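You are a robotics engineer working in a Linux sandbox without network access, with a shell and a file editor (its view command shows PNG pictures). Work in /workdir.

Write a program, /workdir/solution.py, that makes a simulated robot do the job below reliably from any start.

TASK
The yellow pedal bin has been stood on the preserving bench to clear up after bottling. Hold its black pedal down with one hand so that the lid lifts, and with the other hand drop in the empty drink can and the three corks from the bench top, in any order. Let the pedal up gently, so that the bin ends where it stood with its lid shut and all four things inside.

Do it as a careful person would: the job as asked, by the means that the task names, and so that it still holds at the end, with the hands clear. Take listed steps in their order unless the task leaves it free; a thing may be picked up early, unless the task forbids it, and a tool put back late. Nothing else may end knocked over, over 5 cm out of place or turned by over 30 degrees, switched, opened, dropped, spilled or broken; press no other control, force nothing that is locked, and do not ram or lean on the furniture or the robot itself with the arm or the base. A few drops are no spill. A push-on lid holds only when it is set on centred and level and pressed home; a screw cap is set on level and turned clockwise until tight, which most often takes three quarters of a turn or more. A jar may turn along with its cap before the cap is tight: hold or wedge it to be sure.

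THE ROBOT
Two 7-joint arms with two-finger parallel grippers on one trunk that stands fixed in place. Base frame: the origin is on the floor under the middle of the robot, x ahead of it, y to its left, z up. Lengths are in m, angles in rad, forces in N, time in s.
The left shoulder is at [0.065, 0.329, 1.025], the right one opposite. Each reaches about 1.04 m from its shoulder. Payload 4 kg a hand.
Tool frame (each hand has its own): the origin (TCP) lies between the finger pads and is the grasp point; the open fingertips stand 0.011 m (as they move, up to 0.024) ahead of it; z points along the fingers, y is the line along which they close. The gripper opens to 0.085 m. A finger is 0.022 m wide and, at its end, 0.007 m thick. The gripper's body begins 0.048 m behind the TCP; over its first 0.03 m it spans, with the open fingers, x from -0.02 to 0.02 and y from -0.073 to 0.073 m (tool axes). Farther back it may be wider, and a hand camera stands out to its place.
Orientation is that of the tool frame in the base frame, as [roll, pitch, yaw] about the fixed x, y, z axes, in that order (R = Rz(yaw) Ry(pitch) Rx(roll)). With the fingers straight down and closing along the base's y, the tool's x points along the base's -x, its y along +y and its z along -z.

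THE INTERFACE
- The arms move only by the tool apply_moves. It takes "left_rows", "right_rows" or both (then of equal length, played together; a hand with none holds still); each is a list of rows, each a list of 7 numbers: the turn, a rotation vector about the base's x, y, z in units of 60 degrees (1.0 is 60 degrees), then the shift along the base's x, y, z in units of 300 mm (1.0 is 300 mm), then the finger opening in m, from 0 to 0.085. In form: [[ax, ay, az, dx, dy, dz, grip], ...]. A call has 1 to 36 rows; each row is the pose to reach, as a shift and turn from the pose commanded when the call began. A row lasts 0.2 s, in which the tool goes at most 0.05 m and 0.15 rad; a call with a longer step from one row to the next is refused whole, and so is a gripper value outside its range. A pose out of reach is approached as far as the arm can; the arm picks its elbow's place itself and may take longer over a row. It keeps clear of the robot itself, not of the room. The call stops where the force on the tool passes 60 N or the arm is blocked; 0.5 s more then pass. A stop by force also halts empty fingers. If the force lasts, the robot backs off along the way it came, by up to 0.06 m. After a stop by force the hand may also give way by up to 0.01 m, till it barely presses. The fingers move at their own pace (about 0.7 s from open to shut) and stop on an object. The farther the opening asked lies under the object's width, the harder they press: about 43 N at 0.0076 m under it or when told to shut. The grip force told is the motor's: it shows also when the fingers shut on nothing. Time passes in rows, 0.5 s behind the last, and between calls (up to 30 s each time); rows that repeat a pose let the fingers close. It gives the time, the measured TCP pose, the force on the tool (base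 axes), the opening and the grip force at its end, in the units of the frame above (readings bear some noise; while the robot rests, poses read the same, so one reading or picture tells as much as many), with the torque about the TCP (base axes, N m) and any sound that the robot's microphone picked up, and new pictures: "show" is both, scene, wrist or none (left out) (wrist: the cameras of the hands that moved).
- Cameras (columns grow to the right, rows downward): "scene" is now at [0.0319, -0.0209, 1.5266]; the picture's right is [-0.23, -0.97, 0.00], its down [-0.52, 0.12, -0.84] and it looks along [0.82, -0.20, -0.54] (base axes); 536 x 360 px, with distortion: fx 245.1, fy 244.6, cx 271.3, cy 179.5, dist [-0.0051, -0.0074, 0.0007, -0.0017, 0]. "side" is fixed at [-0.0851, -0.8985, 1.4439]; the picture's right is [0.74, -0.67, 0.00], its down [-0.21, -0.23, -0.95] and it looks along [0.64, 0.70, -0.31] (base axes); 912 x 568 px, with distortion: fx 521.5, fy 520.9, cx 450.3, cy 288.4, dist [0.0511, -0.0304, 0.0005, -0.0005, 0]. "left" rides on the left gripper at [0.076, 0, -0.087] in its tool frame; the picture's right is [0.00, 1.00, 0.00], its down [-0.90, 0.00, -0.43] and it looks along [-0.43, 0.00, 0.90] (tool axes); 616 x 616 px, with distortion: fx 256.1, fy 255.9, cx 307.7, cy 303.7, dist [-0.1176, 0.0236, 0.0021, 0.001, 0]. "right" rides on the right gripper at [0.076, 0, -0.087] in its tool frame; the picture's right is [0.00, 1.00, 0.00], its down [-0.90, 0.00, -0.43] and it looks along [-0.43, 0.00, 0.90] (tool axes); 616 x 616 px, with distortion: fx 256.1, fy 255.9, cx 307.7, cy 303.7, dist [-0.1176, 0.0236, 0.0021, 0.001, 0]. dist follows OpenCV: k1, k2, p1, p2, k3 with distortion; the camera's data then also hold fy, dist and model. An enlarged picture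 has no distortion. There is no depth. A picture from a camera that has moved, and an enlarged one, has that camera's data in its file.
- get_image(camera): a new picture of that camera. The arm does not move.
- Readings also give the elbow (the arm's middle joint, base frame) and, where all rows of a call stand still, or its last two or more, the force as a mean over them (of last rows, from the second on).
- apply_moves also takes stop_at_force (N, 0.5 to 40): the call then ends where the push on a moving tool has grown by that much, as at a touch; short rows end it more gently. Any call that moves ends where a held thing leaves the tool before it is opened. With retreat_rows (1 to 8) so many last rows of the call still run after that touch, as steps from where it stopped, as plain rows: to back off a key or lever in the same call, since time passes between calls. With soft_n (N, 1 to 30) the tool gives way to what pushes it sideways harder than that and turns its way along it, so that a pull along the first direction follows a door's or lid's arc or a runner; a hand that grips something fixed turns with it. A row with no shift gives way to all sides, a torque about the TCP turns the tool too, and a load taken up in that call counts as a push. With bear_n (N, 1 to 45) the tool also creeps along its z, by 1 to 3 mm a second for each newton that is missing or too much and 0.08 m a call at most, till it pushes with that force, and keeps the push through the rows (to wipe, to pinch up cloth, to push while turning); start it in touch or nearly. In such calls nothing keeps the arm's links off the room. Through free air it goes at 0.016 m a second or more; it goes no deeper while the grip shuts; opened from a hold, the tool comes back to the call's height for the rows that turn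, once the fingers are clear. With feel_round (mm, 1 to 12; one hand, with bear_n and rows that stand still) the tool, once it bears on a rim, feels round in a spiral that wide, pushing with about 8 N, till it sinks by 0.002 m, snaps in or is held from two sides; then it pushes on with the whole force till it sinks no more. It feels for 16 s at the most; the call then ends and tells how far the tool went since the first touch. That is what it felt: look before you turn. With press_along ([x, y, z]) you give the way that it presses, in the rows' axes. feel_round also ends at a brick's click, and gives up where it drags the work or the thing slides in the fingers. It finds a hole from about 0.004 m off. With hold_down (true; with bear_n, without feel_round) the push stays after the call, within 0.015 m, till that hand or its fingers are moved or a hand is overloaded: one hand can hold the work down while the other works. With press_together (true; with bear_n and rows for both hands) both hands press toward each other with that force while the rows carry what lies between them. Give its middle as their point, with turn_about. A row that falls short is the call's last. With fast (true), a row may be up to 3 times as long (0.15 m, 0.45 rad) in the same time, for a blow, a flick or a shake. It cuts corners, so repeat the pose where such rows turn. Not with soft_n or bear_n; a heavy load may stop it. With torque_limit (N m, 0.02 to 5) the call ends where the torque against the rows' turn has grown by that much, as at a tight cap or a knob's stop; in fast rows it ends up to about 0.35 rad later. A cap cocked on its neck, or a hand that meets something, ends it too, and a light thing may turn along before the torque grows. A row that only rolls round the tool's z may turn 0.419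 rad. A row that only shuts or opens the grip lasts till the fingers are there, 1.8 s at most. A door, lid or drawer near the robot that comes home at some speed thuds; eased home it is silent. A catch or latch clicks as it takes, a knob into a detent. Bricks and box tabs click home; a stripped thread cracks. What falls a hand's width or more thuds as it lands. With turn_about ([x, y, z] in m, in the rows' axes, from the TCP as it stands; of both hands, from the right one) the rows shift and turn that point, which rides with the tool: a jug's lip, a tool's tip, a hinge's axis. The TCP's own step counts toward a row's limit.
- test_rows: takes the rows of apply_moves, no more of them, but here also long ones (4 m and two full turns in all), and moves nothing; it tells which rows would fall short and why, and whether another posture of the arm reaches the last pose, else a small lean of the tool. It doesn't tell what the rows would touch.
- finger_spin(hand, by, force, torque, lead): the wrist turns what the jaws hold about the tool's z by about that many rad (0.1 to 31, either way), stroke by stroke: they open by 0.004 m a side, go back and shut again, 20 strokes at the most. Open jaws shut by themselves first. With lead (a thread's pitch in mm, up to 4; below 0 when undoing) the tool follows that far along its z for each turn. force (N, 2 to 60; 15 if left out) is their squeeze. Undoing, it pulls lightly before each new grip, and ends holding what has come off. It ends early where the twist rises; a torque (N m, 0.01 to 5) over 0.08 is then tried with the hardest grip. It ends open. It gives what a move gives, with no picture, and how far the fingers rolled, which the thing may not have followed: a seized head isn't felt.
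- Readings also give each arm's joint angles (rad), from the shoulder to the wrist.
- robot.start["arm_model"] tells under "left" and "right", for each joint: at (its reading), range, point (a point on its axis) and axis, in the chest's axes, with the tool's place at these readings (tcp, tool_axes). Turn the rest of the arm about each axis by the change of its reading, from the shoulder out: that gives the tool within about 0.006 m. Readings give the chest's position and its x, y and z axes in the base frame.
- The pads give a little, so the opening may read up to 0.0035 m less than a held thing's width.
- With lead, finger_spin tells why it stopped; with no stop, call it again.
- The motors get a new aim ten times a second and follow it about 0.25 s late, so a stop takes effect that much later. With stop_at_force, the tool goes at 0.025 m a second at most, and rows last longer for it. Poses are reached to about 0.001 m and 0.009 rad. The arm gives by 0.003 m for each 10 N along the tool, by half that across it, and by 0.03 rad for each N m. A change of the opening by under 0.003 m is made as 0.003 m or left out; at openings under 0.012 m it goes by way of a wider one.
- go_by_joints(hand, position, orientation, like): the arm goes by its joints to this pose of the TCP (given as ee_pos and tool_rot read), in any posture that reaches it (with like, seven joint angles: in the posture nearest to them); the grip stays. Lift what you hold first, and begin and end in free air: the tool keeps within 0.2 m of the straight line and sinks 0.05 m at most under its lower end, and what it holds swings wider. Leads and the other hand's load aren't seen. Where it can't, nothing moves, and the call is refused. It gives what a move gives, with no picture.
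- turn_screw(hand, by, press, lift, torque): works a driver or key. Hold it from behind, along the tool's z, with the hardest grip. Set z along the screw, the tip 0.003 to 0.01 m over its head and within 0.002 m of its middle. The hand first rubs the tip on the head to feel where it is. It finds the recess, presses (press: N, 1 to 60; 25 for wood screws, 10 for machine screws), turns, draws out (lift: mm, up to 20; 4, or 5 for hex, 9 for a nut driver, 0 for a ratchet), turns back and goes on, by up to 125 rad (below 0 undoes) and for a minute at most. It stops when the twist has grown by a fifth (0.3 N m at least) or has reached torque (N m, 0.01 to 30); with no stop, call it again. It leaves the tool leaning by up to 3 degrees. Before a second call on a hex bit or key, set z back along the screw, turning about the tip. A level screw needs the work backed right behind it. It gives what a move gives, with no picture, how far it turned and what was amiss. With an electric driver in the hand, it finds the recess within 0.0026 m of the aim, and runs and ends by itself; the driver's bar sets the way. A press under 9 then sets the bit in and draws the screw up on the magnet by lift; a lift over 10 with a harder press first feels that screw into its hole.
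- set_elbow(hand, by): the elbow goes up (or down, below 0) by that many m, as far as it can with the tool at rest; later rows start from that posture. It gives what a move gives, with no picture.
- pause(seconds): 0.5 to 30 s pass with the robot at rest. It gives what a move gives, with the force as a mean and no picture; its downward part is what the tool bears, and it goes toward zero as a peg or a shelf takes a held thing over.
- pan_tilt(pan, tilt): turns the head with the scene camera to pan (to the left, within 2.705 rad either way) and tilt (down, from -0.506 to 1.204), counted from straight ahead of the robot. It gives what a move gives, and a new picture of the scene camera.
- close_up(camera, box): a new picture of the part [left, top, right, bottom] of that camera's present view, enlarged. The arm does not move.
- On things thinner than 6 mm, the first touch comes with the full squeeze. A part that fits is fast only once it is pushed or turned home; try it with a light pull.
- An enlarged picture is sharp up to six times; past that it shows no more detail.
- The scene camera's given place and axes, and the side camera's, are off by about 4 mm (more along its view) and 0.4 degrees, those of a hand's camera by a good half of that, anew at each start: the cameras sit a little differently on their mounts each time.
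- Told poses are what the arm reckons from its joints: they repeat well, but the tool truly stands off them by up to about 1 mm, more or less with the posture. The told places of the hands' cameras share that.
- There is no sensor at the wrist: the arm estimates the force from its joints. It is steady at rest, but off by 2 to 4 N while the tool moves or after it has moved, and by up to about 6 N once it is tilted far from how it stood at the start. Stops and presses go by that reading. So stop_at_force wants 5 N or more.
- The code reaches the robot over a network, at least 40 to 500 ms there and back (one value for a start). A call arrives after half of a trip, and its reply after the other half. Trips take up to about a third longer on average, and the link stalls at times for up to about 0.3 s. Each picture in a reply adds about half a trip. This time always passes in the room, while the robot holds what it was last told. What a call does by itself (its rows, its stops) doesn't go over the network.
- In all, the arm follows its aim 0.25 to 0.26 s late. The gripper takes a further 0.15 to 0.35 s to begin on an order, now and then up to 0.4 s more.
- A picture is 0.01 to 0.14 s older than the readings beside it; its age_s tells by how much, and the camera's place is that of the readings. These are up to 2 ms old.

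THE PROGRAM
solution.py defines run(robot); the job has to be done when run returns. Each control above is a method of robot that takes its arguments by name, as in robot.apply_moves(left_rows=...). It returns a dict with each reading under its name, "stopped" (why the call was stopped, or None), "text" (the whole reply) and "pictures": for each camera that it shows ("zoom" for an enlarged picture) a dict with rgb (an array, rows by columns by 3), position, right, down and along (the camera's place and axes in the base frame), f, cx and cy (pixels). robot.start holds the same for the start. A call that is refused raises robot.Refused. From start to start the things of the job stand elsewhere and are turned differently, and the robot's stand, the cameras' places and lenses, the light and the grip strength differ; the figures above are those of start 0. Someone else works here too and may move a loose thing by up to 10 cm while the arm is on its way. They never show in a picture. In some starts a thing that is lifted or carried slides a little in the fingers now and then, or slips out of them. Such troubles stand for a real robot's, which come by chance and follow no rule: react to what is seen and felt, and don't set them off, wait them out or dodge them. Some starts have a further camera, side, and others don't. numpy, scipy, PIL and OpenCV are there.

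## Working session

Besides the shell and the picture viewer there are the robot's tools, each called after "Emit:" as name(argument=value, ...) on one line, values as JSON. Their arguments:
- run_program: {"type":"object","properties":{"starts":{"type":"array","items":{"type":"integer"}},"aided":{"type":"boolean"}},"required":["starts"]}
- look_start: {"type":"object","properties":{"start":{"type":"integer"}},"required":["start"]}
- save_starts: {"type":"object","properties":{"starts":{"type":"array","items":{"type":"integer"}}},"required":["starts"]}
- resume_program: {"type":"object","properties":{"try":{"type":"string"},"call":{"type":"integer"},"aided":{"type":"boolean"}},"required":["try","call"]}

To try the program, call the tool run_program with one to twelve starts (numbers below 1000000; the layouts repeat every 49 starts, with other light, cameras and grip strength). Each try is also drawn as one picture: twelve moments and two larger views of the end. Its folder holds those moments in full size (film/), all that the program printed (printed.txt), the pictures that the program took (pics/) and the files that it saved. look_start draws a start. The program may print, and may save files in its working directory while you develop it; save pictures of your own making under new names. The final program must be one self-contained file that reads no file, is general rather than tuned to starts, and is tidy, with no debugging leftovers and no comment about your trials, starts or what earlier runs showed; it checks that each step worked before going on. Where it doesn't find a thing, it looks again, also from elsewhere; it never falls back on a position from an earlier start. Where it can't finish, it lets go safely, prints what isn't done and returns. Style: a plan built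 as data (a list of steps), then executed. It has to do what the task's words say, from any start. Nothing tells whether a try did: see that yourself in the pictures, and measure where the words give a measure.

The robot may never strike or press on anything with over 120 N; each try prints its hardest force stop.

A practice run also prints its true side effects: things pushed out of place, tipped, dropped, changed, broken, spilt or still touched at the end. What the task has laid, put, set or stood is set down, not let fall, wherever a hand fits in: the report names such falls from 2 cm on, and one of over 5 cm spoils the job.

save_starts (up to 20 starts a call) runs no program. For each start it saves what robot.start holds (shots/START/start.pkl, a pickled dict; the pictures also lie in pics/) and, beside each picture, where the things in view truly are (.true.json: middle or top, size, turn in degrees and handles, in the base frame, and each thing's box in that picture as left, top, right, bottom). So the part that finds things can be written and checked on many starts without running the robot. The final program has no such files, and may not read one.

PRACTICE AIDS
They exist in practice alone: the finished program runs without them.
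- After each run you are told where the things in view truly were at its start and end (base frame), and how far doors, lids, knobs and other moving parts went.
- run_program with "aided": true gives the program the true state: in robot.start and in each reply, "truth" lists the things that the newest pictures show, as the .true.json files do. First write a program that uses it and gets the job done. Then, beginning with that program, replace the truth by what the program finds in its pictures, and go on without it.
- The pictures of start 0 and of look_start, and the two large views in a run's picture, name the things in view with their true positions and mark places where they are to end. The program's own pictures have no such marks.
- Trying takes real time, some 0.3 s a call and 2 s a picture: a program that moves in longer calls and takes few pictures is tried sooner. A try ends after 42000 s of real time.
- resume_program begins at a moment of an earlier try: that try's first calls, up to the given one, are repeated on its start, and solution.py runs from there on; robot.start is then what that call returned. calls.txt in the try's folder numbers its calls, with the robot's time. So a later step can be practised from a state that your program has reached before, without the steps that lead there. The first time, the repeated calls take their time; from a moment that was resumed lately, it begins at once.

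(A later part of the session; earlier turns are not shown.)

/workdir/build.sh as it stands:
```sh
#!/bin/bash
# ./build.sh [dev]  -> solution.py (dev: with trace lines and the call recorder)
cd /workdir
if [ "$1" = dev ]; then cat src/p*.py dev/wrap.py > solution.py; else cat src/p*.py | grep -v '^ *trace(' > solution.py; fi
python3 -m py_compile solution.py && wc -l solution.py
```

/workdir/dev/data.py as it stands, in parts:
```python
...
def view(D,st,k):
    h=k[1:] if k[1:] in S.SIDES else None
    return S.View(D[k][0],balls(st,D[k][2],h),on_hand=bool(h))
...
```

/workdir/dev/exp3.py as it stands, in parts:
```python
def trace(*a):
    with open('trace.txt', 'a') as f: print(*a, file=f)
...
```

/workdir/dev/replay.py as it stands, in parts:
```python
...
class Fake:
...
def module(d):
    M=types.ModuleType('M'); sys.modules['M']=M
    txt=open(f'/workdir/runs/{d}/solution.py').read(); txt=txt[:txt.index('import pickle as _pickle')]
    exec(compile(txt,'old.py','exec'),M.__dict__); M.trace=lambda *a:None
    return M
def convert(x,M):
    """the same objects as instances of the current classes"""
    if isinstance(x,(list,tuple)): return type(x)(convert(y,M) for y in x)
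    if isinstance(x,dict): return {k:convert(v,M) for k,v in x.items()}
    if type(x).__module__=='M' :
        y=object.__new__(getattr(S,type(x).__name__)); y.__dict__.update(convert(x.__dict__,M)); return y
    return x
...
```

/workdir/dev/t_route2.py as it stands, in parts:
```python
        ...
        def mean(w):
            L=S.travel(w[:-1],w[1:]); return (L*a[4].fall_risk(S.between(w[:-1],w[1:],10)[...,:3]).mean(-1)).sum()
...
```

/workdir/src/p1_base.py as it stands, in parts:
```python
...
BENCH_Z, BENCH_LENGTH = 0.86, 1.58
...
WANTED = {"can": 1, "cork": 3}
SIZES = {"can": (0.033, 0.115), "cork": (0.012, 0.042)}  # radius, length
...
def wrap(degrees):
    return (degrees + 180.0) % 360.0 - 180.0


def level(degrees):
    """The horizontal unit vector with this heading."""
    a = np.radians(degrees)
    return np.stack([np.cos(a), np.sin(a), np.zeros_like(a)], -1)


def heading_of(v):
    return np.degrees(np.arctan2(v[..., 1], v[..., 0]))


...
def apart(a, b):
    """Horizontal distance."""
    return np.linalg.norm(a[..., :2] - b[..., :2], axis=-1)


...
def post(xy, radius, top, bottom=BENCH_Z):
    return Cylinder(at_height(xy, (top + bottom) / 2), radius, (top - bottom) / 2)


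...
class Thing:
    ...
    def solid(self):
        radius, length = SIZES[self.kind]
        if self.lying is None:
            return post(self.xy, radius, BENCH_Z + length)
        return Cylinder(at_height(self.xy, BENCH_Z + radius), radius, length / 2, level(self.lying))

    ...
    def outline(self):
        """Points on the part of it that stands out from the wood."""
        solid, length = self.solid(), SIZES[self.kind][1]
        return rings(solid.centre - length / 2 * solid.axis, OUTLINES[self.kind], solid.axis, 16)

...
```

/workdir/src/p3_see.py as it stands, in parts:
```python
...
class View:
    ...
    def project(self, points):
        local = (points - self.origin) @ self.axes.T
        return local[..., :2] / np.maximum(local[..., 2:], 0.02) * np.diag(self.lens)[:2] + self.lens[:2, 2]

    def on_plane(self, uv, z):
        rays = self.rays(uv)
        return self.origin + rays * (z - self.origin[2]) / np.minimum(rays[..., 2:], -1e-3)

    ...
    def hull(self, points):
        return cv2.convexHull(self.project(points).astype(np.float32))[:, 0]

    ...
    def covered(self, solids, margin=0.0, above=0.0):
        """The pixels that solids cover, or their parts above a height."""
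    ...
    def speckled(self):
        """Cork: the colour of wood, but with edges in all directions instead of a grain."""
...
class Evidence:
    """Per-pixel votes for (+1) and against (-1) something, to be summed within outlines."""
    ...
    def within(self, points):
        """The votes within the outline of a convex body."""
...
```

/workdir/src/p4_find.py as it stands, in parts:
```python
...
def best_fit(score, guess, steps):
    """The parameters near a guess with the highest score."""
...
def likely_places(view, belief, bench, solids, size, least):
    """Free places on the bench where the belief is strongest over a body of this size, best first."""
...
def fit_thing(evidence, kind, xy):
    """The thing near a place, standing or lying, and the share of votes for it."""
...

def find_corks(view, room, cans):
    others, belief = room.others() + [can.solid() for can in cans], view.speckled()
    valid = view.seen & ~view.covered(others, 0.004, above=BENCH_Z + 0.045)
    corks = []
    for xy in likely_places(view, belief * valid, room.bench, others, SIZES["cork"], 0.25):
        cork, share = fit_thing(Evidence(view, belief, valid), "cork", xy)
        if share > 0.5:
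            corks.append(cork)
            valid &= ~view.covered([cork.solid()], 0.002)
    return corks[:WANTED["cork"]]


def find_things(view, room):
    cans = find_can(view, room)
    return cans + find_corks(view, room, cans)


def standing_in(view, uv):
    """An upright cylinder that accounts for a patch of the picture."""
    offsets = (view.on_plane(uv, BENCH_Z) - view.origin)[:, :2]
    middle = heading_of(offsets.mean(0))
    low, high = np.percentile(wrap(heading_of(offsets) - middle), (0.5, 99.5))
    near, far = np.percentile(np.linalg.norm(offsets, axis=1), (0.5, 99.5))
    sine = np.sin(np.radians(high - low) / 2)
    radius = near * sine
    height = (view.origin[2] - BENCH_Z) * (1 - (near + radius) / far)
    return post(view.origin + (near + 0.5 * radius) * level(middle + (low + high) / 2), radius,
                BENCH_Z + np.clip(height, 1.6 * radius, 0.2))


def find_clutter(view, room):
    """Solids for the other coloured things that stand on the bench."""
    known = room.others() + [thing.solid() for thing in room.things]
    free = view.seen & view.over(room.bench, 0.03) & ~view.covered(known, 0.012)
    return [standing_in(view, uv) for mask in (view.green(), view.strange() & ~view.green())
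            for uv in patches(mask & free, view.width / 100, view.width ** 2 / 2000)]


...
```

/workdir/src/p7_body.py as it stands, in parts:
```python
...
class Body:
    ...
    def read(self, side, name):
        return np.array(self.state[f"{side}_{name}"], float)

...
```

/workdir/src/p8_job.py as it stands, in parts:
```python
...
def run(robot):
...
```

View /workdir/view/let.png

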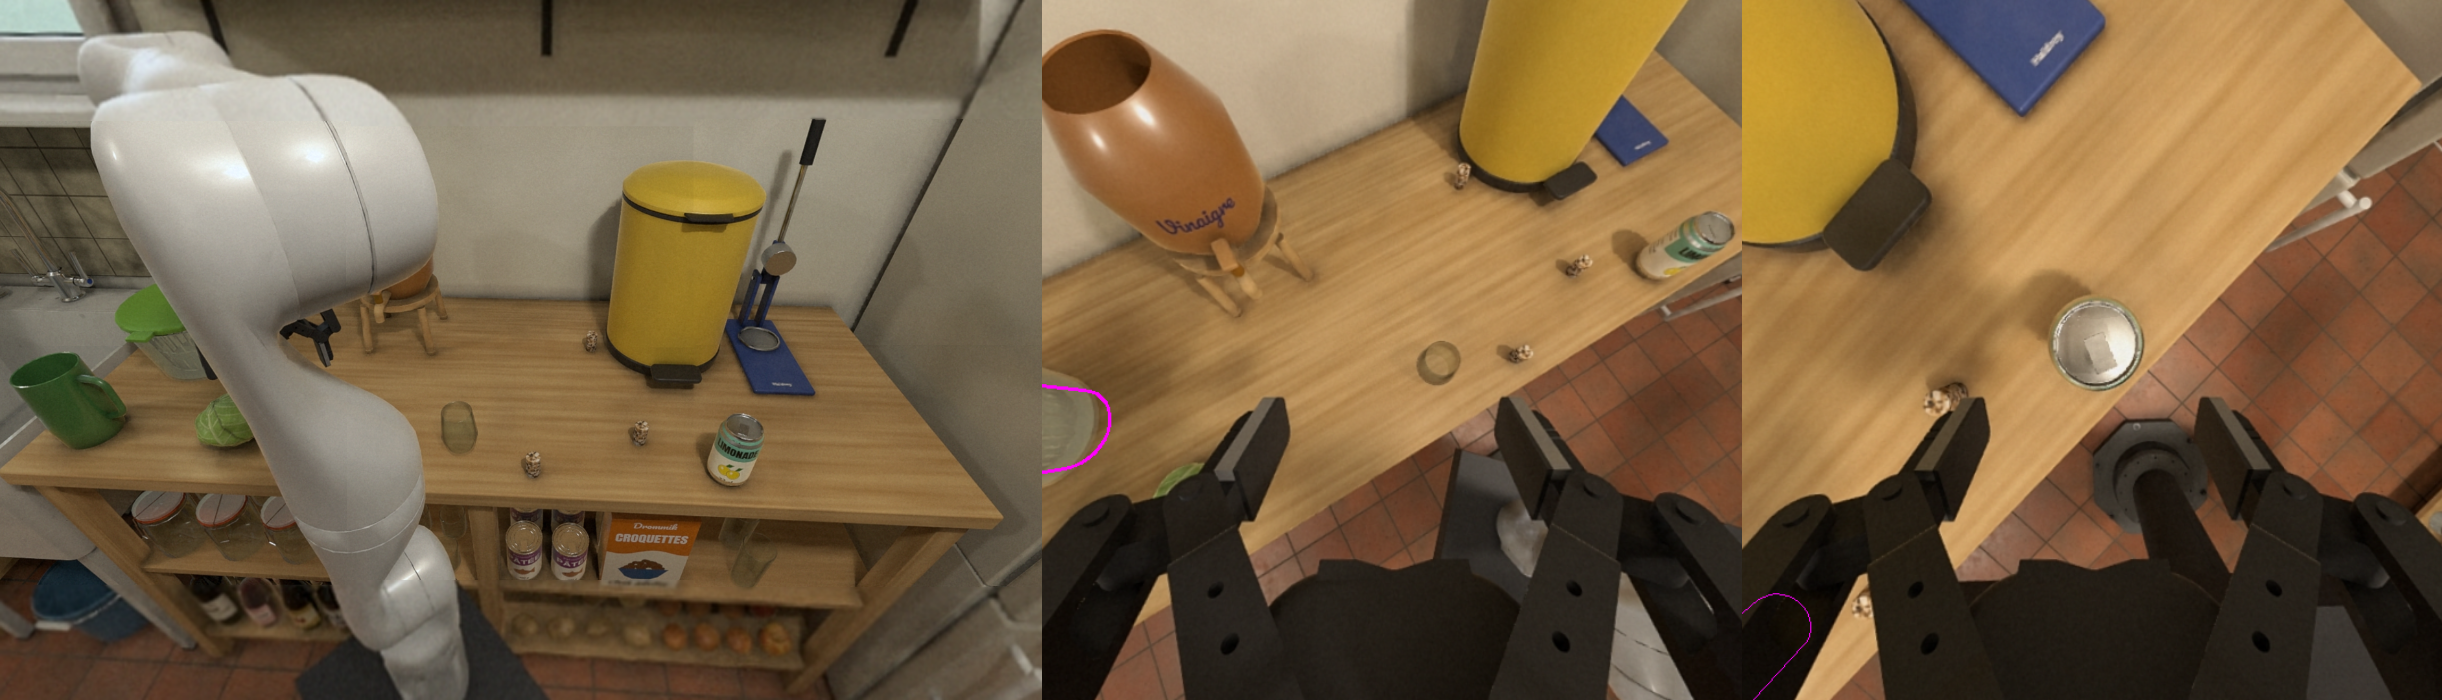

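```bash
cd /workdir; cp -r src src_bak6; python3 - <<'EOF'
p='src/p4_find.py'; s=open(p).read()
old=s[s.index('def standing_in'):s.index('def find_clutter')]
new='''def standing_in(view, uv):
    """An upright cylinder that accounts for a patch of the picture, also if the thing bulges over its foot."""
    offsets = (view.on_plane(uv, BENCH_Z) - view.origin)[:, :2]
    middle = heading_of(offsets.mean(0))
    low, high = np.percentile(wrap(heading_of(offsets) - middle), (0.5, 99.5))
    near, far = np.percentile(np.linalg.norm(offsets, axis=1), (0.5, 99.5))
    radius = 1.06 * near * np.sin(np.radians(high - low) / 2)
    height = (view.origin[2] - BENCH_Z) * (1 - (near + radius) / far)
    return post(view.origin + (near + 0.15 * radius) * level(middle + (low + high) / 2), radius,
                BENCH_Z + np.clip(height, 1.6 * radius, 0.2))


'''
open(p,'w').write(s.replace(old,new))
EOF
./build.sh dev; cat dev/t_plan.py dev/data.py; cd dev; (time timeout 570 python3 t_plan.py "range(49)") > /tmp/plan_new.txt 2>&1; grep -v '^crock\|^cruet' /tmp/plan_new.txt | cut -c1-200
```

```text
2018 solution.py
from rooms import *
for s in eval(sys.argv[1]):
    room,arms,parks=room_of(s); t0=time.time(); pl=S.Planner(room,arms,parks,[])
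    a=pl.best(0.,True)
    print(s,room.bin.xy.round(2),round(room.bin.yaw),'spare %.3f'%room.bin.room_for_lid(room.bench),'turn',a.turn,'shift',a.shift,a.pedal_hand,round(a.cost,1),len(a.things),[(h[0],t.kind,t.xy.round(2).tolist(),p.round(2).tolist()) for h,t,p in a.moves],round(time.time()-t0),flush=True)
import pickle,sys,glob,re,importlib.util,time
sys.path.insert(0,'/workdir')
import numpy as np, cv2
np.set_printoptions(precision=3,suppress=True,linewidth=200)
import types
S=types.ModuleType('S'); sys.modules['S']=S
exec(compile(''.join(open(f).read() for f in sorted(glob.glob('/workdir/src/p*.py'))),'all.py','exec'),S.__dict__)
S.trace=print
from dev_common import load,truth
def balls(start,rd,skip=None):
    out=[]
    for h in S.SIDES:
        b=S.Arm(start,h).balls_at(rd[h+'_joint angles'],rd[h+'_finger_gap'])
        out.append(b[:0] if h==skip else b)
    return np.concatenate(out)
def sets():
    for f in sorted(glob.glob('/workdir/runs/009_start22/saved.pkl')+glob.glob('/workdir/runs/010_*/saved.pkl'),key=lambda f:int(re.findall(r'start(\d+)',f)[0])):
        s=int(re.findall(r'start(\d+)',f)[0]); D=pickle.load(open(f,'rb'))
        yield s,D,{'arm_model':D['model'],'chest position':[0,0,1.025]}
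def view(D,st,k):
    h=k[1:] if k[1:] in S.SIDES else None
    return S.View(D[k][0],balls(st,D[k][2],h),on_hand=bool(h))
def tbin(T):
    b=[t for t in T if t['name']=='yellow recycling bin'][0]; return S.Bin(np.array(b['centre'][:2]),S.wrap(b['yaw']-90))
def head(D,st):
    return S.View(S.mosaic(D['over'][0],[D[k][0] for k in D if k[0]=='t' and k[1].isdigit()]),balls(st,D['over'][2]))
0 [0.81 0.07] 131 spare 0.088 turn 0.0 shift [-0. -0.] left 1.2 4 [] 1
1 [0.54 0.41] 61 spare 0.406 turn 135.0 shift [-0. -0.] right 10.2 4 [] 13
2 [ 0.82 -0.11] -165 spare 0.090 turn 0.0 shift [-0. -0.] right 3.8 4 [('r', 'can', [0.5, -0.31], [0.56, 0.05])] 8
3 [0.87 0.11] 62 spare 0.111 turn 30.0 shift [-0. -0.] left 5.2 4 [] 2
4 [0.86 0.16] -10 spare 0.222 turn -60.0 shift [-0. -0.] right 6.2 4 [] 2
5 [ 0.81 -0.15] -101 spare 0.102 turn 0.0 shift [-0. -0.] right 1.3 4 [] 1
6 [0.73 0.18] -4 spare 0.408 turn -60.0 shift [-0. -0.] right 9.2 4 [('r', 'can', [0.61, -0.2], [0.57, -0.06])] 8
7 [0.9  0.05] -70 spare 0.066 turn 0.0 shift [-0. -0.] right 4.7 4 [('r', 'can', [0.55, -0.56], [0.64, -0.15])] 2
8 [0.89 0.  ] 115 spare 0.057 turn 0.0 shift [-0. -0.] left 1.9 4 [] 1
9 [0.86 0.04] 25 spare 0.200 turn 75.0 shift [-0. -0.] left 8.6 4 [('l', 'cork', [0.6, 0.4], [0.56, 0.08])] 6
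10 [ 0.82 -0.09] -158 spare 0.137 turn 0.0 shift [-0. -0.] right 7.3 4 [('l', 'cork', [0.58, -0.14], [0.73, 0.19]), ('r', 'can', [0.65, -0.32], [0.57, 0.07])] 10
11 [0.91 0.08] -139 spare -0.015 turn 30.0 shift [-0.022 -0.   ] right 5.5 4 [] 8
12 [0.83 0.08] -166 spare 0.081 turn 0.0 shift [-0. -0.] right 3.7 4 [('l', 'can', [0.56, -0.06], [0.52, 0.08])] 4
13 [ 0.85 -0.13] -84 spare 0.137 turn 0.0 shift [-0. -0.] right 4.6 4 [('r', 'can', [0.59, -0.43], [0.57, -0.29])] 2
14 [0.88 0.05] -64 spare 0.098 turn 0.0 shift [-0. -0.] right 3.2 4 [] 1
15 [0.69 0.08] 160 spare 0.218 turn 0.0 shift [-0. -0.] right 5.2 4 [('l', 'cork', [0.48, 0.05], [0.68, 0.44])] 5
16 [ 0.91 -0.11] 94 spare 0.013 turn 0.0 shift [-0. -0.] left 3.5 4 [('l', 'cork', [0.75, 0.21], [0.64, 0.05])] 2
17 [ 0.7  -0.09] 77 spare 0.252 turn 0.0 shift [-0. -0.] left 6.1 4 [('l', 'cork', [0.74, 0.25], [0.56, -0.33])] 5
18 [ 0.82 -0.01] 66 spare 0.151 turn 0.0 shift [-0. -0.] left 5.7 4 [('l', 'cork', [0.65, 0.35], [0.6, 0.19])] 3
19 [ 0.7  -0.01] -88 spare 0.224 turn 0.0 shift [-0. -0.] right 7.8 4 [] 13
20 [ 0.87 -0.06] 98 spare 0.096 turn 0.0 shift [-0. -0.] left 4.3 4 [('l', 'cork', [0.66, 0.26], [0.61, 0.06])] 2
21 [ 0.88 -0.03] -167 spare 0.078 turn 0.0 shift [-0. -0.] right 7.3 4 [('l', 'cork', [0.66, -0.13], [0.69, 0.29]), ('r', 'can', [0.54, -0.4], [0.57, -0.03])] 9
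22 [0.8  0.51] -135 spare 0.041 turn 0.0 shift [-0. -0.] right 5.5 4 [('l', 'can', [0.58, 0.22], [0.49, 0.49])] 2
23 [ 0.92 -0.13] 161 spare -0.014 turn -45.0 shift [-0.035 -0.   ] left 5.1 4 [] 8
24 [ 0.82 -0.11] 96 spare 0.101 turn 0.0 shift [-0. -0.] left 1.9 4 [] 1
25 [0.87 0.02] -151 spare 0.026 turn 0.0 shift [-0. -0.] right 1.9 4 [] 3
26 [ 0.85 -0.03] -98 spare 0.070 turn 0.0 shift [-0. -0.] right 4.0 4 [('r', 'can', [0.53, -0.37], [0.6, -0.23])] 5
27 [0.88 0.  ] 51 spare 0.124 turn 60.0 shift [-0. -0.] left 7.3 4 [] 4
28 [0.82 0.02] 97 spare 0.149 turn 0.0 shift [-0. -0.] left 3.9 4 [] 2
29 [ 0.93 -0.06] 125 spare 0.019 turn 0.0 shift [-0. -0.] right 5.6 4 [('l', 'can', [0.65, -0.2], [0.73, 0.26])] 4
30 [ 0.92 -0.17] -131 spare 0.028 turn 0.0 shift [-0. -0.] right 3.8 4 [('r', 'can', [0.6, -0.47], [0.61, -0.29])] 5
31 [ 0.92 -0.05] 141 spare -0.020 turn -30.0 shift [-0.029 -0.   ] left 6.3 4 [] 6
32 [ 0.84 -0.13] -124 spare 0.103 turn 0.0 shift [-0. -0.] right 4.6 4 [('r', 'can', [0.65, -0.55], [0.57, -0.25])] 5
33 [ 0.92 -0.2 ] 30 spare 0.177 turn 60.0 shift [-0. -0.] left 6.2 4 [] 2
34 [ 0.84 -0.1 ] -62 spare 0.136 turn 135.0 shift [-0. -0.] left 7.4 4 [] 6
35 [ 0.9  -0.07] 111 spare 0.003 turn 0.0 shift [-0. -0.] left 6.6 4 [('l', 'cork', [0.77, 0.12], [0.64, 0.05])] 4
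36 [ 0.94 -0.19] -89 spare 0.032 turn -30.0 shift [-0.011 -0.   ] right 6.2 4 [] 2
37 [ 0.73 -0.1 ] 69 spare 0.231 turn 0.0 shift [-0. -0.] left 4.5 4 [('l', 'cork', [0.49, 0.47], [0.56, 0.14])] 3
38 [0.88 0.01] 145 spare 0.019 turn 0.0 shift [-0. -0.] left 1.3 4 [] 1
39 [ 0.9  -0.17] 138 spare -0.008 turn 90.0 shift [-0.023 -0.   ] right 8.4 4 [] 15
40 [ 0.92 -0.09] -101 spare -0.007 turn 0.0 shift [-0.022 -0.   ] right 4.5 4 [] 1
41 [0.89 0.05] 136 spare 0.007 turn 0.0 shift [-0. -0.] left 1.6 4 [] 1
42 [ 0.92 -0.08] -56 spare 0.075 turn -60.0 shift [-0.031 -0.   ] right 7.1 4 [] 3
43 [ 0.94 -0.14] -69 spare 0.076 turn -60.0 shift [-0.005 -0.   ] right 7.2 4 [] 3
44 [0.85 0.04] -85 spare 0.088 turn 0.0 shift [-0. -0.] right 2.3 4 [] 3
45 [ 0.7  -0.01] 2 spare 0.382 turn -90.0 shift [-0. -0.] right 6.9 4 [] 4
46 [0.95 0.04] 168 spare 0.008 turn 0.0 shift [-0. -0.] left 4.7 4 [('l', 'cork', [0.66, 0.28], [0.65, 0.0])] 4
47 [ 0.89 -0.1 ] -46 spare 0.126 turn -60.0 shift [-0. -0.] right 5.3 4 [] 2
48 [ 0.85 -0.05] -99 spare 0.062 turn 0.0 shift [-0. -0.] right 3.8 4 [('r', 'can', [0.58, -0.52], [0.6, -0.21])] 2

real	3m31.501s
user	4m8.669s
sys	0m2.238s
```

```bash
cd /workdir/dev; cat > t_pair.py <<'EOF'
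from replay import *
d=sys.argv[1]
M=module(d); fake=Fake(d); orig=M.find_corks; ims=[]; keep=[]
def fc(view,room,cans):
    r=orig(view,room,cans)
    print(fake.i,view.on_hand,[(c.xy.round(3).tolist(),c.lying and round(c.lying)) for c in r])
    for c in r:
        if c.lying is not None:
            o=view.rgb.copy(); b=(np.dstack([view.speckled()]*3)*255).astype(np.uint8)
            for x in (o,b): cv2.polylines(x,[np.int32(view.hull(c.outline()))],True,(255,0,255),1)
            u,v=view.project(c.solid().centre).astype(int)
            f=lambda o:cv2.resize(np.pad(o,((80,80),(80,80),(0,0)))[v+10:v+150,u+10:u+150],None,fx=3,fy=3,interpolation=cv2.INTER_CUBIC)
            ims.append(np.vstack([f(o),f(b)]))
    return r
M.find_corks=fc
try: M.run(fake)
except Diverged as e: print(e)
if ims: cv2.imwrite('/workdir/view/pair.png',np.hstack(ims[:5])[...,::-1])
EOF
python3 t_pair.py 026_start103
```

```text
11 False [([0.607, -0.061], None), ([0.483, 0.087], None), ([0.505, -0.121], None)]
11 False [([0.607, -0.061], None), ([0.483, 0.087], None), ([0.505, -0.121], None)]
36 True [([0.497, -0.118], None), ([0.594, -0.06], None), ([0.477, 0.082], None)]
a cork has slipped out of the fingers
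47 True [([0.621, 0.016], 127), ([0.596, -0.06], None), ([0.499, -0.118], None)]
50 True [([0.622, 0.015], 132), ([0.597, -0.06], None), ([0.5, -0.118], None)]
69 True [([0.596, -0.063], None), ([0.498, -0.121], None)]
76 True [([0.565, -0.078], None)]
78 True [([0.592, -0.068], 32)]
88 False [([0.566, -0.074], None), ([0.597, -0.056], None)]
92 True [([0.586, -0.075], 31)]
95 True [([0.588, -0.074], 32)]
115 True []
117 True []
127 False []
a cork is left for later: a cork is not to be seen
133 True []
181 False []
181 False []
188 False []
195 False []
198 True []
200 True []
203 True []
207 True []
210 True []
213 True []
217 True []
221 True []
226 True []
228 True []
231 True []
235 True []
237 True []
243 True []
Not done: 1 cork(s) not known to be in the bin
```

View /workdir/view/pair.png

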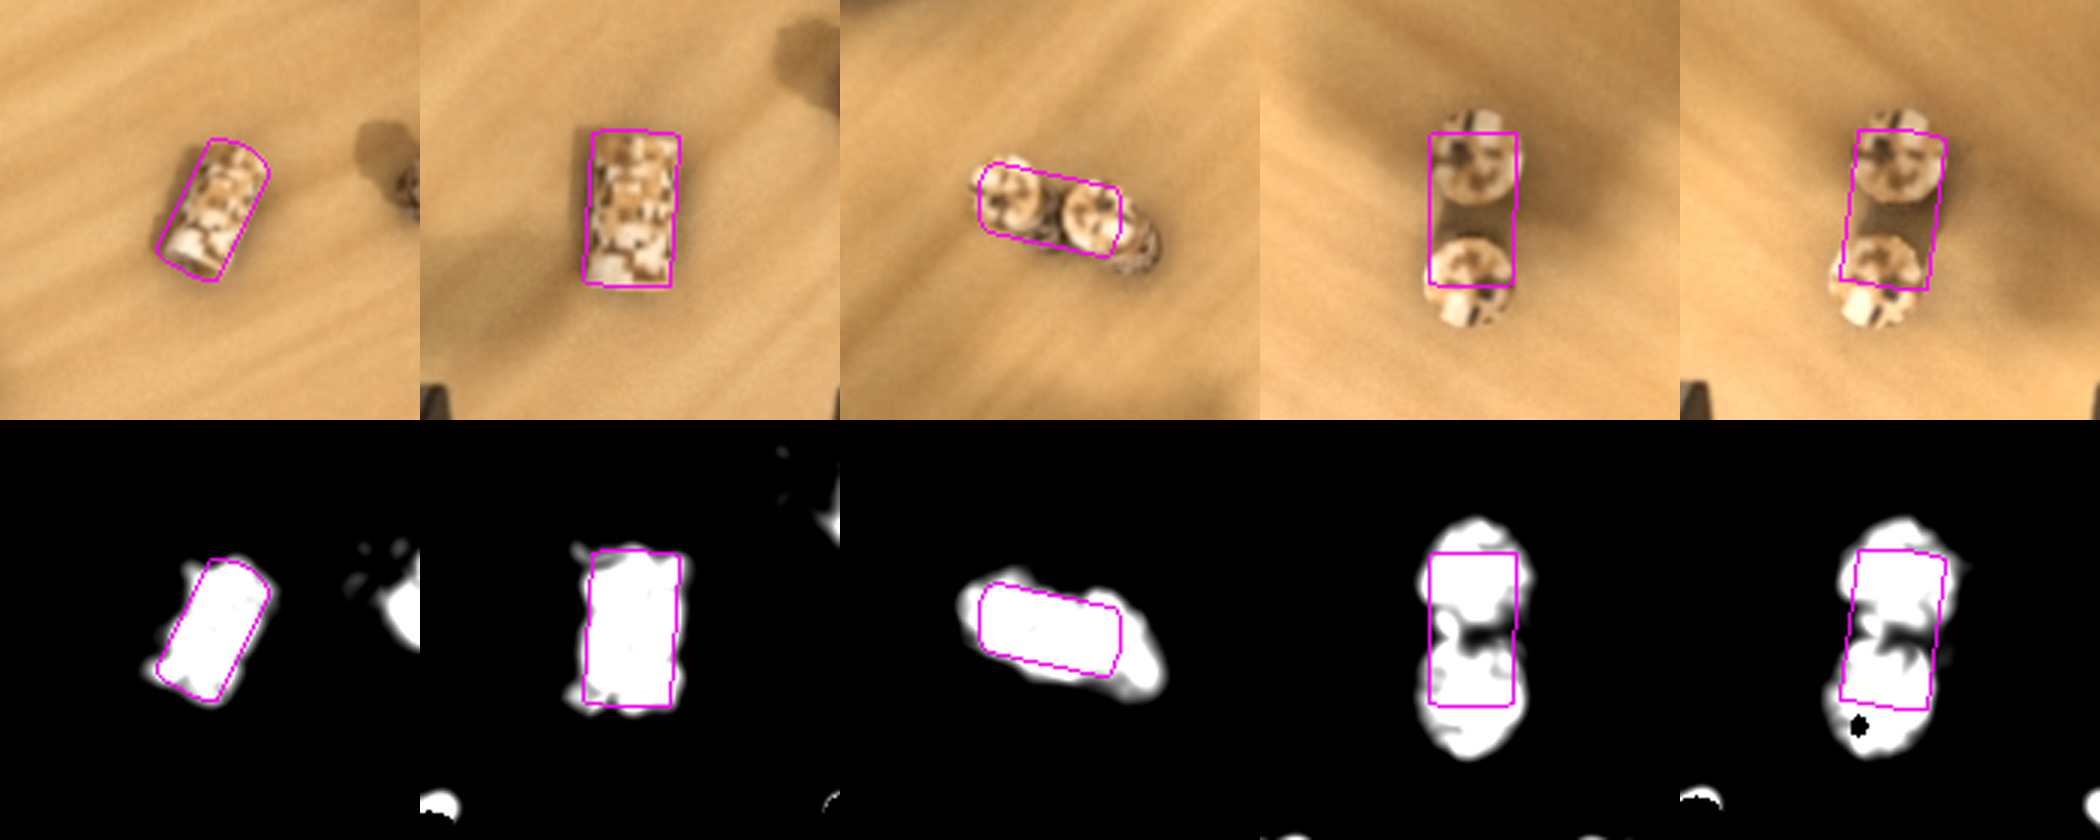

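```bash
cd /workdir; python3 - <<'EOF'
p='src/p4_find.py'; s=open(p).read()
old=s[s.index('def find_corks'):s.index('def find_things')]
new='''def told_apart(evidence, cork):
    """A cork as it seems, or the two that stand side by side where one seems to lie."""
    if cork.lying is None:
        return [cork]

    def pair(x):
        return [Thing("cork", xy, rough=cork.rough) for xy in x.reshape(2, 2)]

    def votes(corks):
        return evidence.within(np.concatenate([each.outline() for each in corks]))

    half = 0.015 * level(cork.lying)[:2]
    two = pair(best_fit(lambda x: votes(pair(x)), np.r_[cork.xy - half, cork.xy + half], [0.006] * 4))
    trace("pair", votes(two) / votes([cork]), apart(two[0].xy, two[1].xy))
    return two if votes(two) > 1.15 * votes([cork]) and apart(two[0].xy, two[1].xy) > 0.024 else [cork]


def find_corks(view, room, cans):
    others, belief = room.others() + [can.solid() for can in cans], view.speckled()
    valid = view.seen & ~view.covered(others, 0.004, above=BENCH_Z + 0.045)
    corks = []
    for xy in likely_places(view, belief * valid, room.bench, others, SIZES["cork"], 0.25):
        evidence = Evidence(view, belief, valid)
        cork, share = fit_thing(evidence, "cork", xy)
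        if share > 0.5:
            corks += told_apart(evidence, cork)
            valid &= ~view.covered([each.solid() for each in corks], 0.002)
    return corks[:WANTED["cork"]]


'''
open(p,'w').write(s.replace(old,new))
EOF
cd dev; cat > t_pair2.py <<'EOF'
from replay import *
import glob,os
for p in sorted(glob.glob('/workdir/runs/'+sys.argv[1])):
    d=os.path.basename(p)
    if 'slipped' not in open(p+'/printed.txt').read() and 'lying=np' not in open(p+'/trace.txt').read(): continue
    M=module(d); fake=Fake(d); orig=M.find_corks; last=[None]
    def fc(view,room,cans):
        r=orig(view,room,cans)
        if any(c.lying is not None for c in r):
            msgs=[]; S.trace=lambda *a:msgs.append(np.round(a[1:],3).tolist())
            v=convert(view,M); n=S.find_corks(v,convert(room,M),convert(cans,M))
            T=[t for t in (fake.log[fake.i-1][2].get('truth') or []) if t['name']=='cork']
            print(d,fake.i,view.on_hand,msgs,[(c.xy.round(3).tolist(),c.lying and round(c.lying)) for c in n],'TRUE',[(t['centre'][:2],t['tilt']) for t in T],flush=True)
        return r
    M.find_corks=fc
    try: M.run(fake)
    except Diverged as e: print(d,e)
EOF
(timeout 560 python3 t_pair2.py '02[34]_*' > /tmp/p1.txt 2>&1 &) ; timeout 560 python3 t_pair2.py '02[56]_*' > /tmp/p2.txt 2>&1; sleep 20; cat /tmp/p1.txt /tmp/p2.txt | grep -v slipped | cut -c1-260
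```

```text
024_start115 29 True [[1.056, 0.021]] [([0.568, 0.135], 156), ([0.486, 0.152], None)] TRUE [([0.554, 0.228], 0), ([0.483, 0.152], 0), ([0.567, 0.134], 90)]
024_start115 32 True [[1.008, 0.016]] [([0.568, 0.136], 156), ([0.487, 0.153], None)] TRUE [([0.554, 0.228], 0), ([0.483, 0.152], 0), ([0.567, 0.134], 90)]
024_start115 45 True [[1.016, 0.017]] [([0.53, -0.335], 150)] TRUE [([0.554, 0.228], 0), ([0.483, 0.152], 0), ([0.53, -0.337], 90)]
024_start115 84 True [[1.167, 0.024]] [([0.496, 0.11], None), ([0.519, 0.119], None), ([0.554, 0.229], None)] TRUE [([0.554, 0.228], 0), ([0.509, 0.115], 90), ([0.53, -0.337], 90)]
024_start115 87 True [[0.955, 0.02]] [([0.554, 0.228], None), ([0.508, 0.119], 25)] TRUE [([0.554, 0.228], 0), ([0.509, 0.115], 90), ([0.53, -0.337], 90)]
024_start115 120 True [[1.107, 0.026]] [([0.49, 0.141], 34)] TRUE [([0.489, 0.139], 90), ([0.73, -0.057], 90), ([0.53, -0.337], 90)]
024_start115 123 True [[0.82, 0.016]] [([0.487, 0.142], 33)] TRUE [([0.489, 0.139], 90), ([0.73, -0.057], 90), ([0.53, -0.337], 90)]
024_start115 133 True [[0.984, 0.018]] [([0.489, 0.132], 39)] TRUE [([0.491, 0.129], 90), ([0.73, -0.057], 90), ([0.53, -0.337], 90)]
024_start115 135 True [[0.958, 0.02]] [([0.49, 0.131], 47)] TRUE [([0.491, 0.129], 90), ([0.73, -0.057], 90), ([0.53, -0.337], 90)]
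024_start115 154 True [[0.904, 0.023]] [([0.535, -0.339], 150)] TRUE [([0.658, -0.049], 90), ([0.73, -0.057], 90), ([0.53, -0.337], 90)]
024_start115 179 True [[1.083, 0.019]] [([0.531, -0.336], 149)] TRUE [([0.659, -0.003], 90), ([0.736, -0.149], 90), ([0.53, -0.337], 90)]
Done.
a cork is left for later: a cork is not to be seen
drop_in: the lid has come down
a cork is left for later: a cork is not to be seen
drop_in: the lid has come down
drop_in: the lid has come down
drop_in: the lid has come down
024_start116 629 True [[0.666, 0.017]] [([0.588, 0.173], 18)] TRUE [([0.278, 0.001], 0), ([0.064, -0.151], 90), ([0.584, 0.171], 90)]
024_start116 634 True [[1.015, 0.014]] [([0.588, 0.173], 29)] TRUE [([0.278, 0.001], 0), ([0.064, -0.151], 90), ([0.584, 0.171], 90)]
024_start116 664 True [[0.56, 0.0]] [([0.582, 0.17], 30)] TRUE [([0.278, 0.001], 0), ([0.064, -0.151], 90), ([0.584, 0.171], 90)]
024_start116 700 True [[0.903, 0.021]] [([0.582, 0.172], 27)] TRUE [([0.278, 0.001], 0), ([0.064, -0.151], 90), ([0.584, 0.171], 90)]
024_start116 710 True [[0.987, 0.018]] [([0.64, 0.185], 21)] TRUE [([0.278, 0.001], 0), ([0.064, -0.151], 90), ([0.642, 0.181], 90)]
024_start116 712 True [[0.958, 0.016]] [([0.639, 0.183], 23)] TRUE [([0.278, 0.001], 0), ([0.064, -0.151], 90), ([0.642, 0.181], 90)]
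drop_in: the lid has come down
024_start116 734 True [[1.072, 0.017]] [([0.645, 0.186], 32)] TRUE [([0.278, 0.001], 0), ([0.064, -0.151], 90), ([0.646, 0.188], 90)]
024_start116 784 True [[0.513, 0.014]] [([0.65, 0.189], 24)] TRUE [([0.278, 0.001], 0), ([0.064, -0.151], 90), ([0.646, 0.188], 90)]
024_start116 819 True [[0.689, 0.0]] [([0.644, 0.186], 40)] TRUE [([0.278, 0.001], 0), ([0.064, -0.151], 90), ([0.646, 0.188], 90)]
024_start116 827 True [[-0.206, 0.0]] [([0.645, 0.192], 35)] TRUE [([0.278, 0.001], 0), ([0.064, -0.151], 90), ([0.646, 0.188], 90)]
drop_in: the lid has come down
024_start116 927 True [[0.591, 0.015]] [([0.65, 0.189], 24)] TRUE [([0.278, 0.001], 0), ([0.064, -0.151], 90), ([0.646, 0.188], 90)]
024_start116 962 True [[0.547, 0.005]] [([0.644, 0.186], 27)] TRUE [([0.278, 0.001], 0), ([0.064, -0.151], 90), ([0.646, 0.188], 90)]
024_start116 970 True [[-0.074, 0.003]] [([0.644, 0.192], 37)] TRUE [([0.278, 0.001], 0), ([0.064, -0.151], 90), ([0.646, 0.188], 90)]
Not done: 1 can(s) not known to be in the bin; Not done: 3 cork(s) not known to be in the bin
024_start121 111 True [[0.869, 0.017]] [([0.633, 0.083], None), ([0.713, -0.009], -16)] TRUE [([0.801, -0.143], 90), ([0.712, -0.008], 90), ([0.632, 0.085], 0)]
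024_start121 114 True [[0.97, 0.021]] [([0.713, -0.011], 163), ([0.634, 0.084], None)] TRUE [([0.801, -0.143], 90), ([0.712, -0.008], 90), ([0.632, 0.085], 0)]
Done.
025_start119 82 True [[0.999, 0.021]] [([0.676, 0.084], 4), ([0.683, 0.285], None), ([0.7, 0.165], None)] TRUE [([0.684, 0.286], 0), ([0.679, 0.082], 90), ([0.702, 0.164], 0)]
025_start119 85 True [[0.963, 0.019]] [([0.677, 0.083], 4)] TRUE [([0.684, 0.286], 0), ([0.679, 0.082], 90), ([0.702, 0.164], 0)]
Done.
025_start122 65 True [[1.025, 0.019]] [([0.634, 0.126], 26), ([0.528, 0.242], None), ([0.63, 0.068], None)] TRUE [([0.525, 0.246], 0), ([0.632, 0.129], 90), ([0.627, 0.071], 0)]
025_start122 70 True [[1.02, 0.02]] [([0.528, 0.243], None), ([0.634, 0.126], 24), ([0.629, 0.068], None)] TRUE [([0.525, 0.246], 0), ([0.632, 0.129], 90), ([0.627, 0.071], 0)]
025_start122 77 True [[1.022, 0.019]] [([0.634, 0.126], 26), ([0.629, 0.067], None)] TRUE [([0.525, 0.246], 0), ([0.632, 0.129], 90), ([0.627, 0.071], 0)]
025_start122 82 True [[1.031, 0.019]] [([0.634, 0.126], 26), ([0.63, 0.068], None)] TRUE [([0.525, 0.246], 0), ([0.632, 0.129], 90), ([0.627, 0.071], 0)]
025_start122 84 True [[0.785, 0.016]] [([0.629, 0.067], None), ([0.632, 0.129], 24)] TRUE [([0.525, 0.246], 0), ([0.632, 0.129], 90), ([0.627, 0.071], 0)]
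Done.
025_start125 145 True [[0.974, 0.014]] [([0.655, 0.182], 56)] TRUE [([0.799, -0.011], 90), ([0.655, 0.178], 90), ([0.865, 0.027], 90)]
025_start125 154 True [[0.88, 0.003]] [([0.66, 0.182], 68)] TRUE [([0.799, -0.011], 90), ([0.655, 0.178], 90), ([0.865, 0.027], 90)]
Done.
026_start103 47 True [[1.012, 0.014]] [([0.621, 0.016], 127), ([0.596, -0.06], None), ([0.499, -0.118], None)] TRUE [([0.501, -0.122], 0), ([0.599, -0.064], 0), ([0.625, 0.015], 90)]
026_start103 50 True [[1.023, 0.017]] [([0.622, 0.015], 132), ([0.597, -0.06], None), ([0.5, -0.118], None)] TRUE [([0.501, -0.122], 0), ([0.599, -0.064], 0), ([0.625, 0.015], 90)]
026_start103 78 True [[1.381, 0.032]] [([0.568, -0.08], None), ([0.595, -0.062], None)] TRUE [([0.571, -0.08], 0), ([0.599, -0.064], 0), ([0.75, -0.163], 90)]
026_start103 92 True [[1.497, 0.034]] [([0.569, -0.083], None), ([0.598, -0.065], None)] TRUE [([0.571, -0.08], 0), ([0.599, -0.064], 0), ([0.75, -0.163], 90)]
026_start103 95 True [[1.405, 0.033]] [([0.571, -0.083], None), ([0.599, -0.066], None)] TRUE [([0.571, -0.08], 0), ([0.599, -0.064], 0), ([0.75, -0.163], 90)]
a cork is left for later: a cork is not to be seen
Not done: 1 cork(s) not known to be in the bin
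026_start142 102 True [[1.013, 0.015]] [([0.609, 0.357], 24), ([0.718, 0.205], None)] TRUE [([0.607, 0.353], 90), ([0.891, 0.019], 90), ([0.715, 0.205], 0)]
026_start142 106 True [[0.826, 0.02]] [([0.608, 0.354], 23)] TRUE [([0.607, 0.353], 90), ([0.891, 0.019], 90), ([0.715, 0.205], 0)]
Done.
026_start143 106 True [[0.995, 0.018]] [([0.525, 0.228], None), ([0.51, 0.314], 46), ([0.614, 0.32], None)] TRUE [([0.511, 0.313], 90), ([0.522, 0.228], 0), ([0.615, 0.319], 0)]
026_start143 109 True [[1.019, 0.018]] [([0.51, 0.314], 45), ([0.522, 0.228], None), ([0.614, 0.32], None)] TRUE [([0.511, 0.313], 90), ([0.522, 0.228], 0), ([0.615, 0.319], 0)]
026_start143 187 True [[1.018, 0.014]] [([0.654, 0.328], 12)] TRUE [([0.783, 0.055], 90), ([0.674, -0.073], 90), ([0.652, 0.327], 90)]
026_start143 190 True [[1.051, 0.021]] [([0.653, 0.327], 10)] TRUE [([0.783, 0.055], 90), ([0.674, -0.073], 90), ([0.652, 0.327], 90)]
Done.
Done.
a can is left for later: a can is not to be seen
Not done: 1 can(s) not known to be in the bin
```

```bash
cd /workdir; sed -i 's/return two if votes(two) > 1.15 \* votes/return two if votes(two) > 1.27 * votes/' src/p4_find.py; grep -n "return two" src/p4_find.py; ./build.sh dev
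```

```text
183:    return two if votes(two) > 1.27 * votes([cork]) and apart(two[0].xy, two[1].xy) > 0.024 else [cork]
2036 solution.py
```

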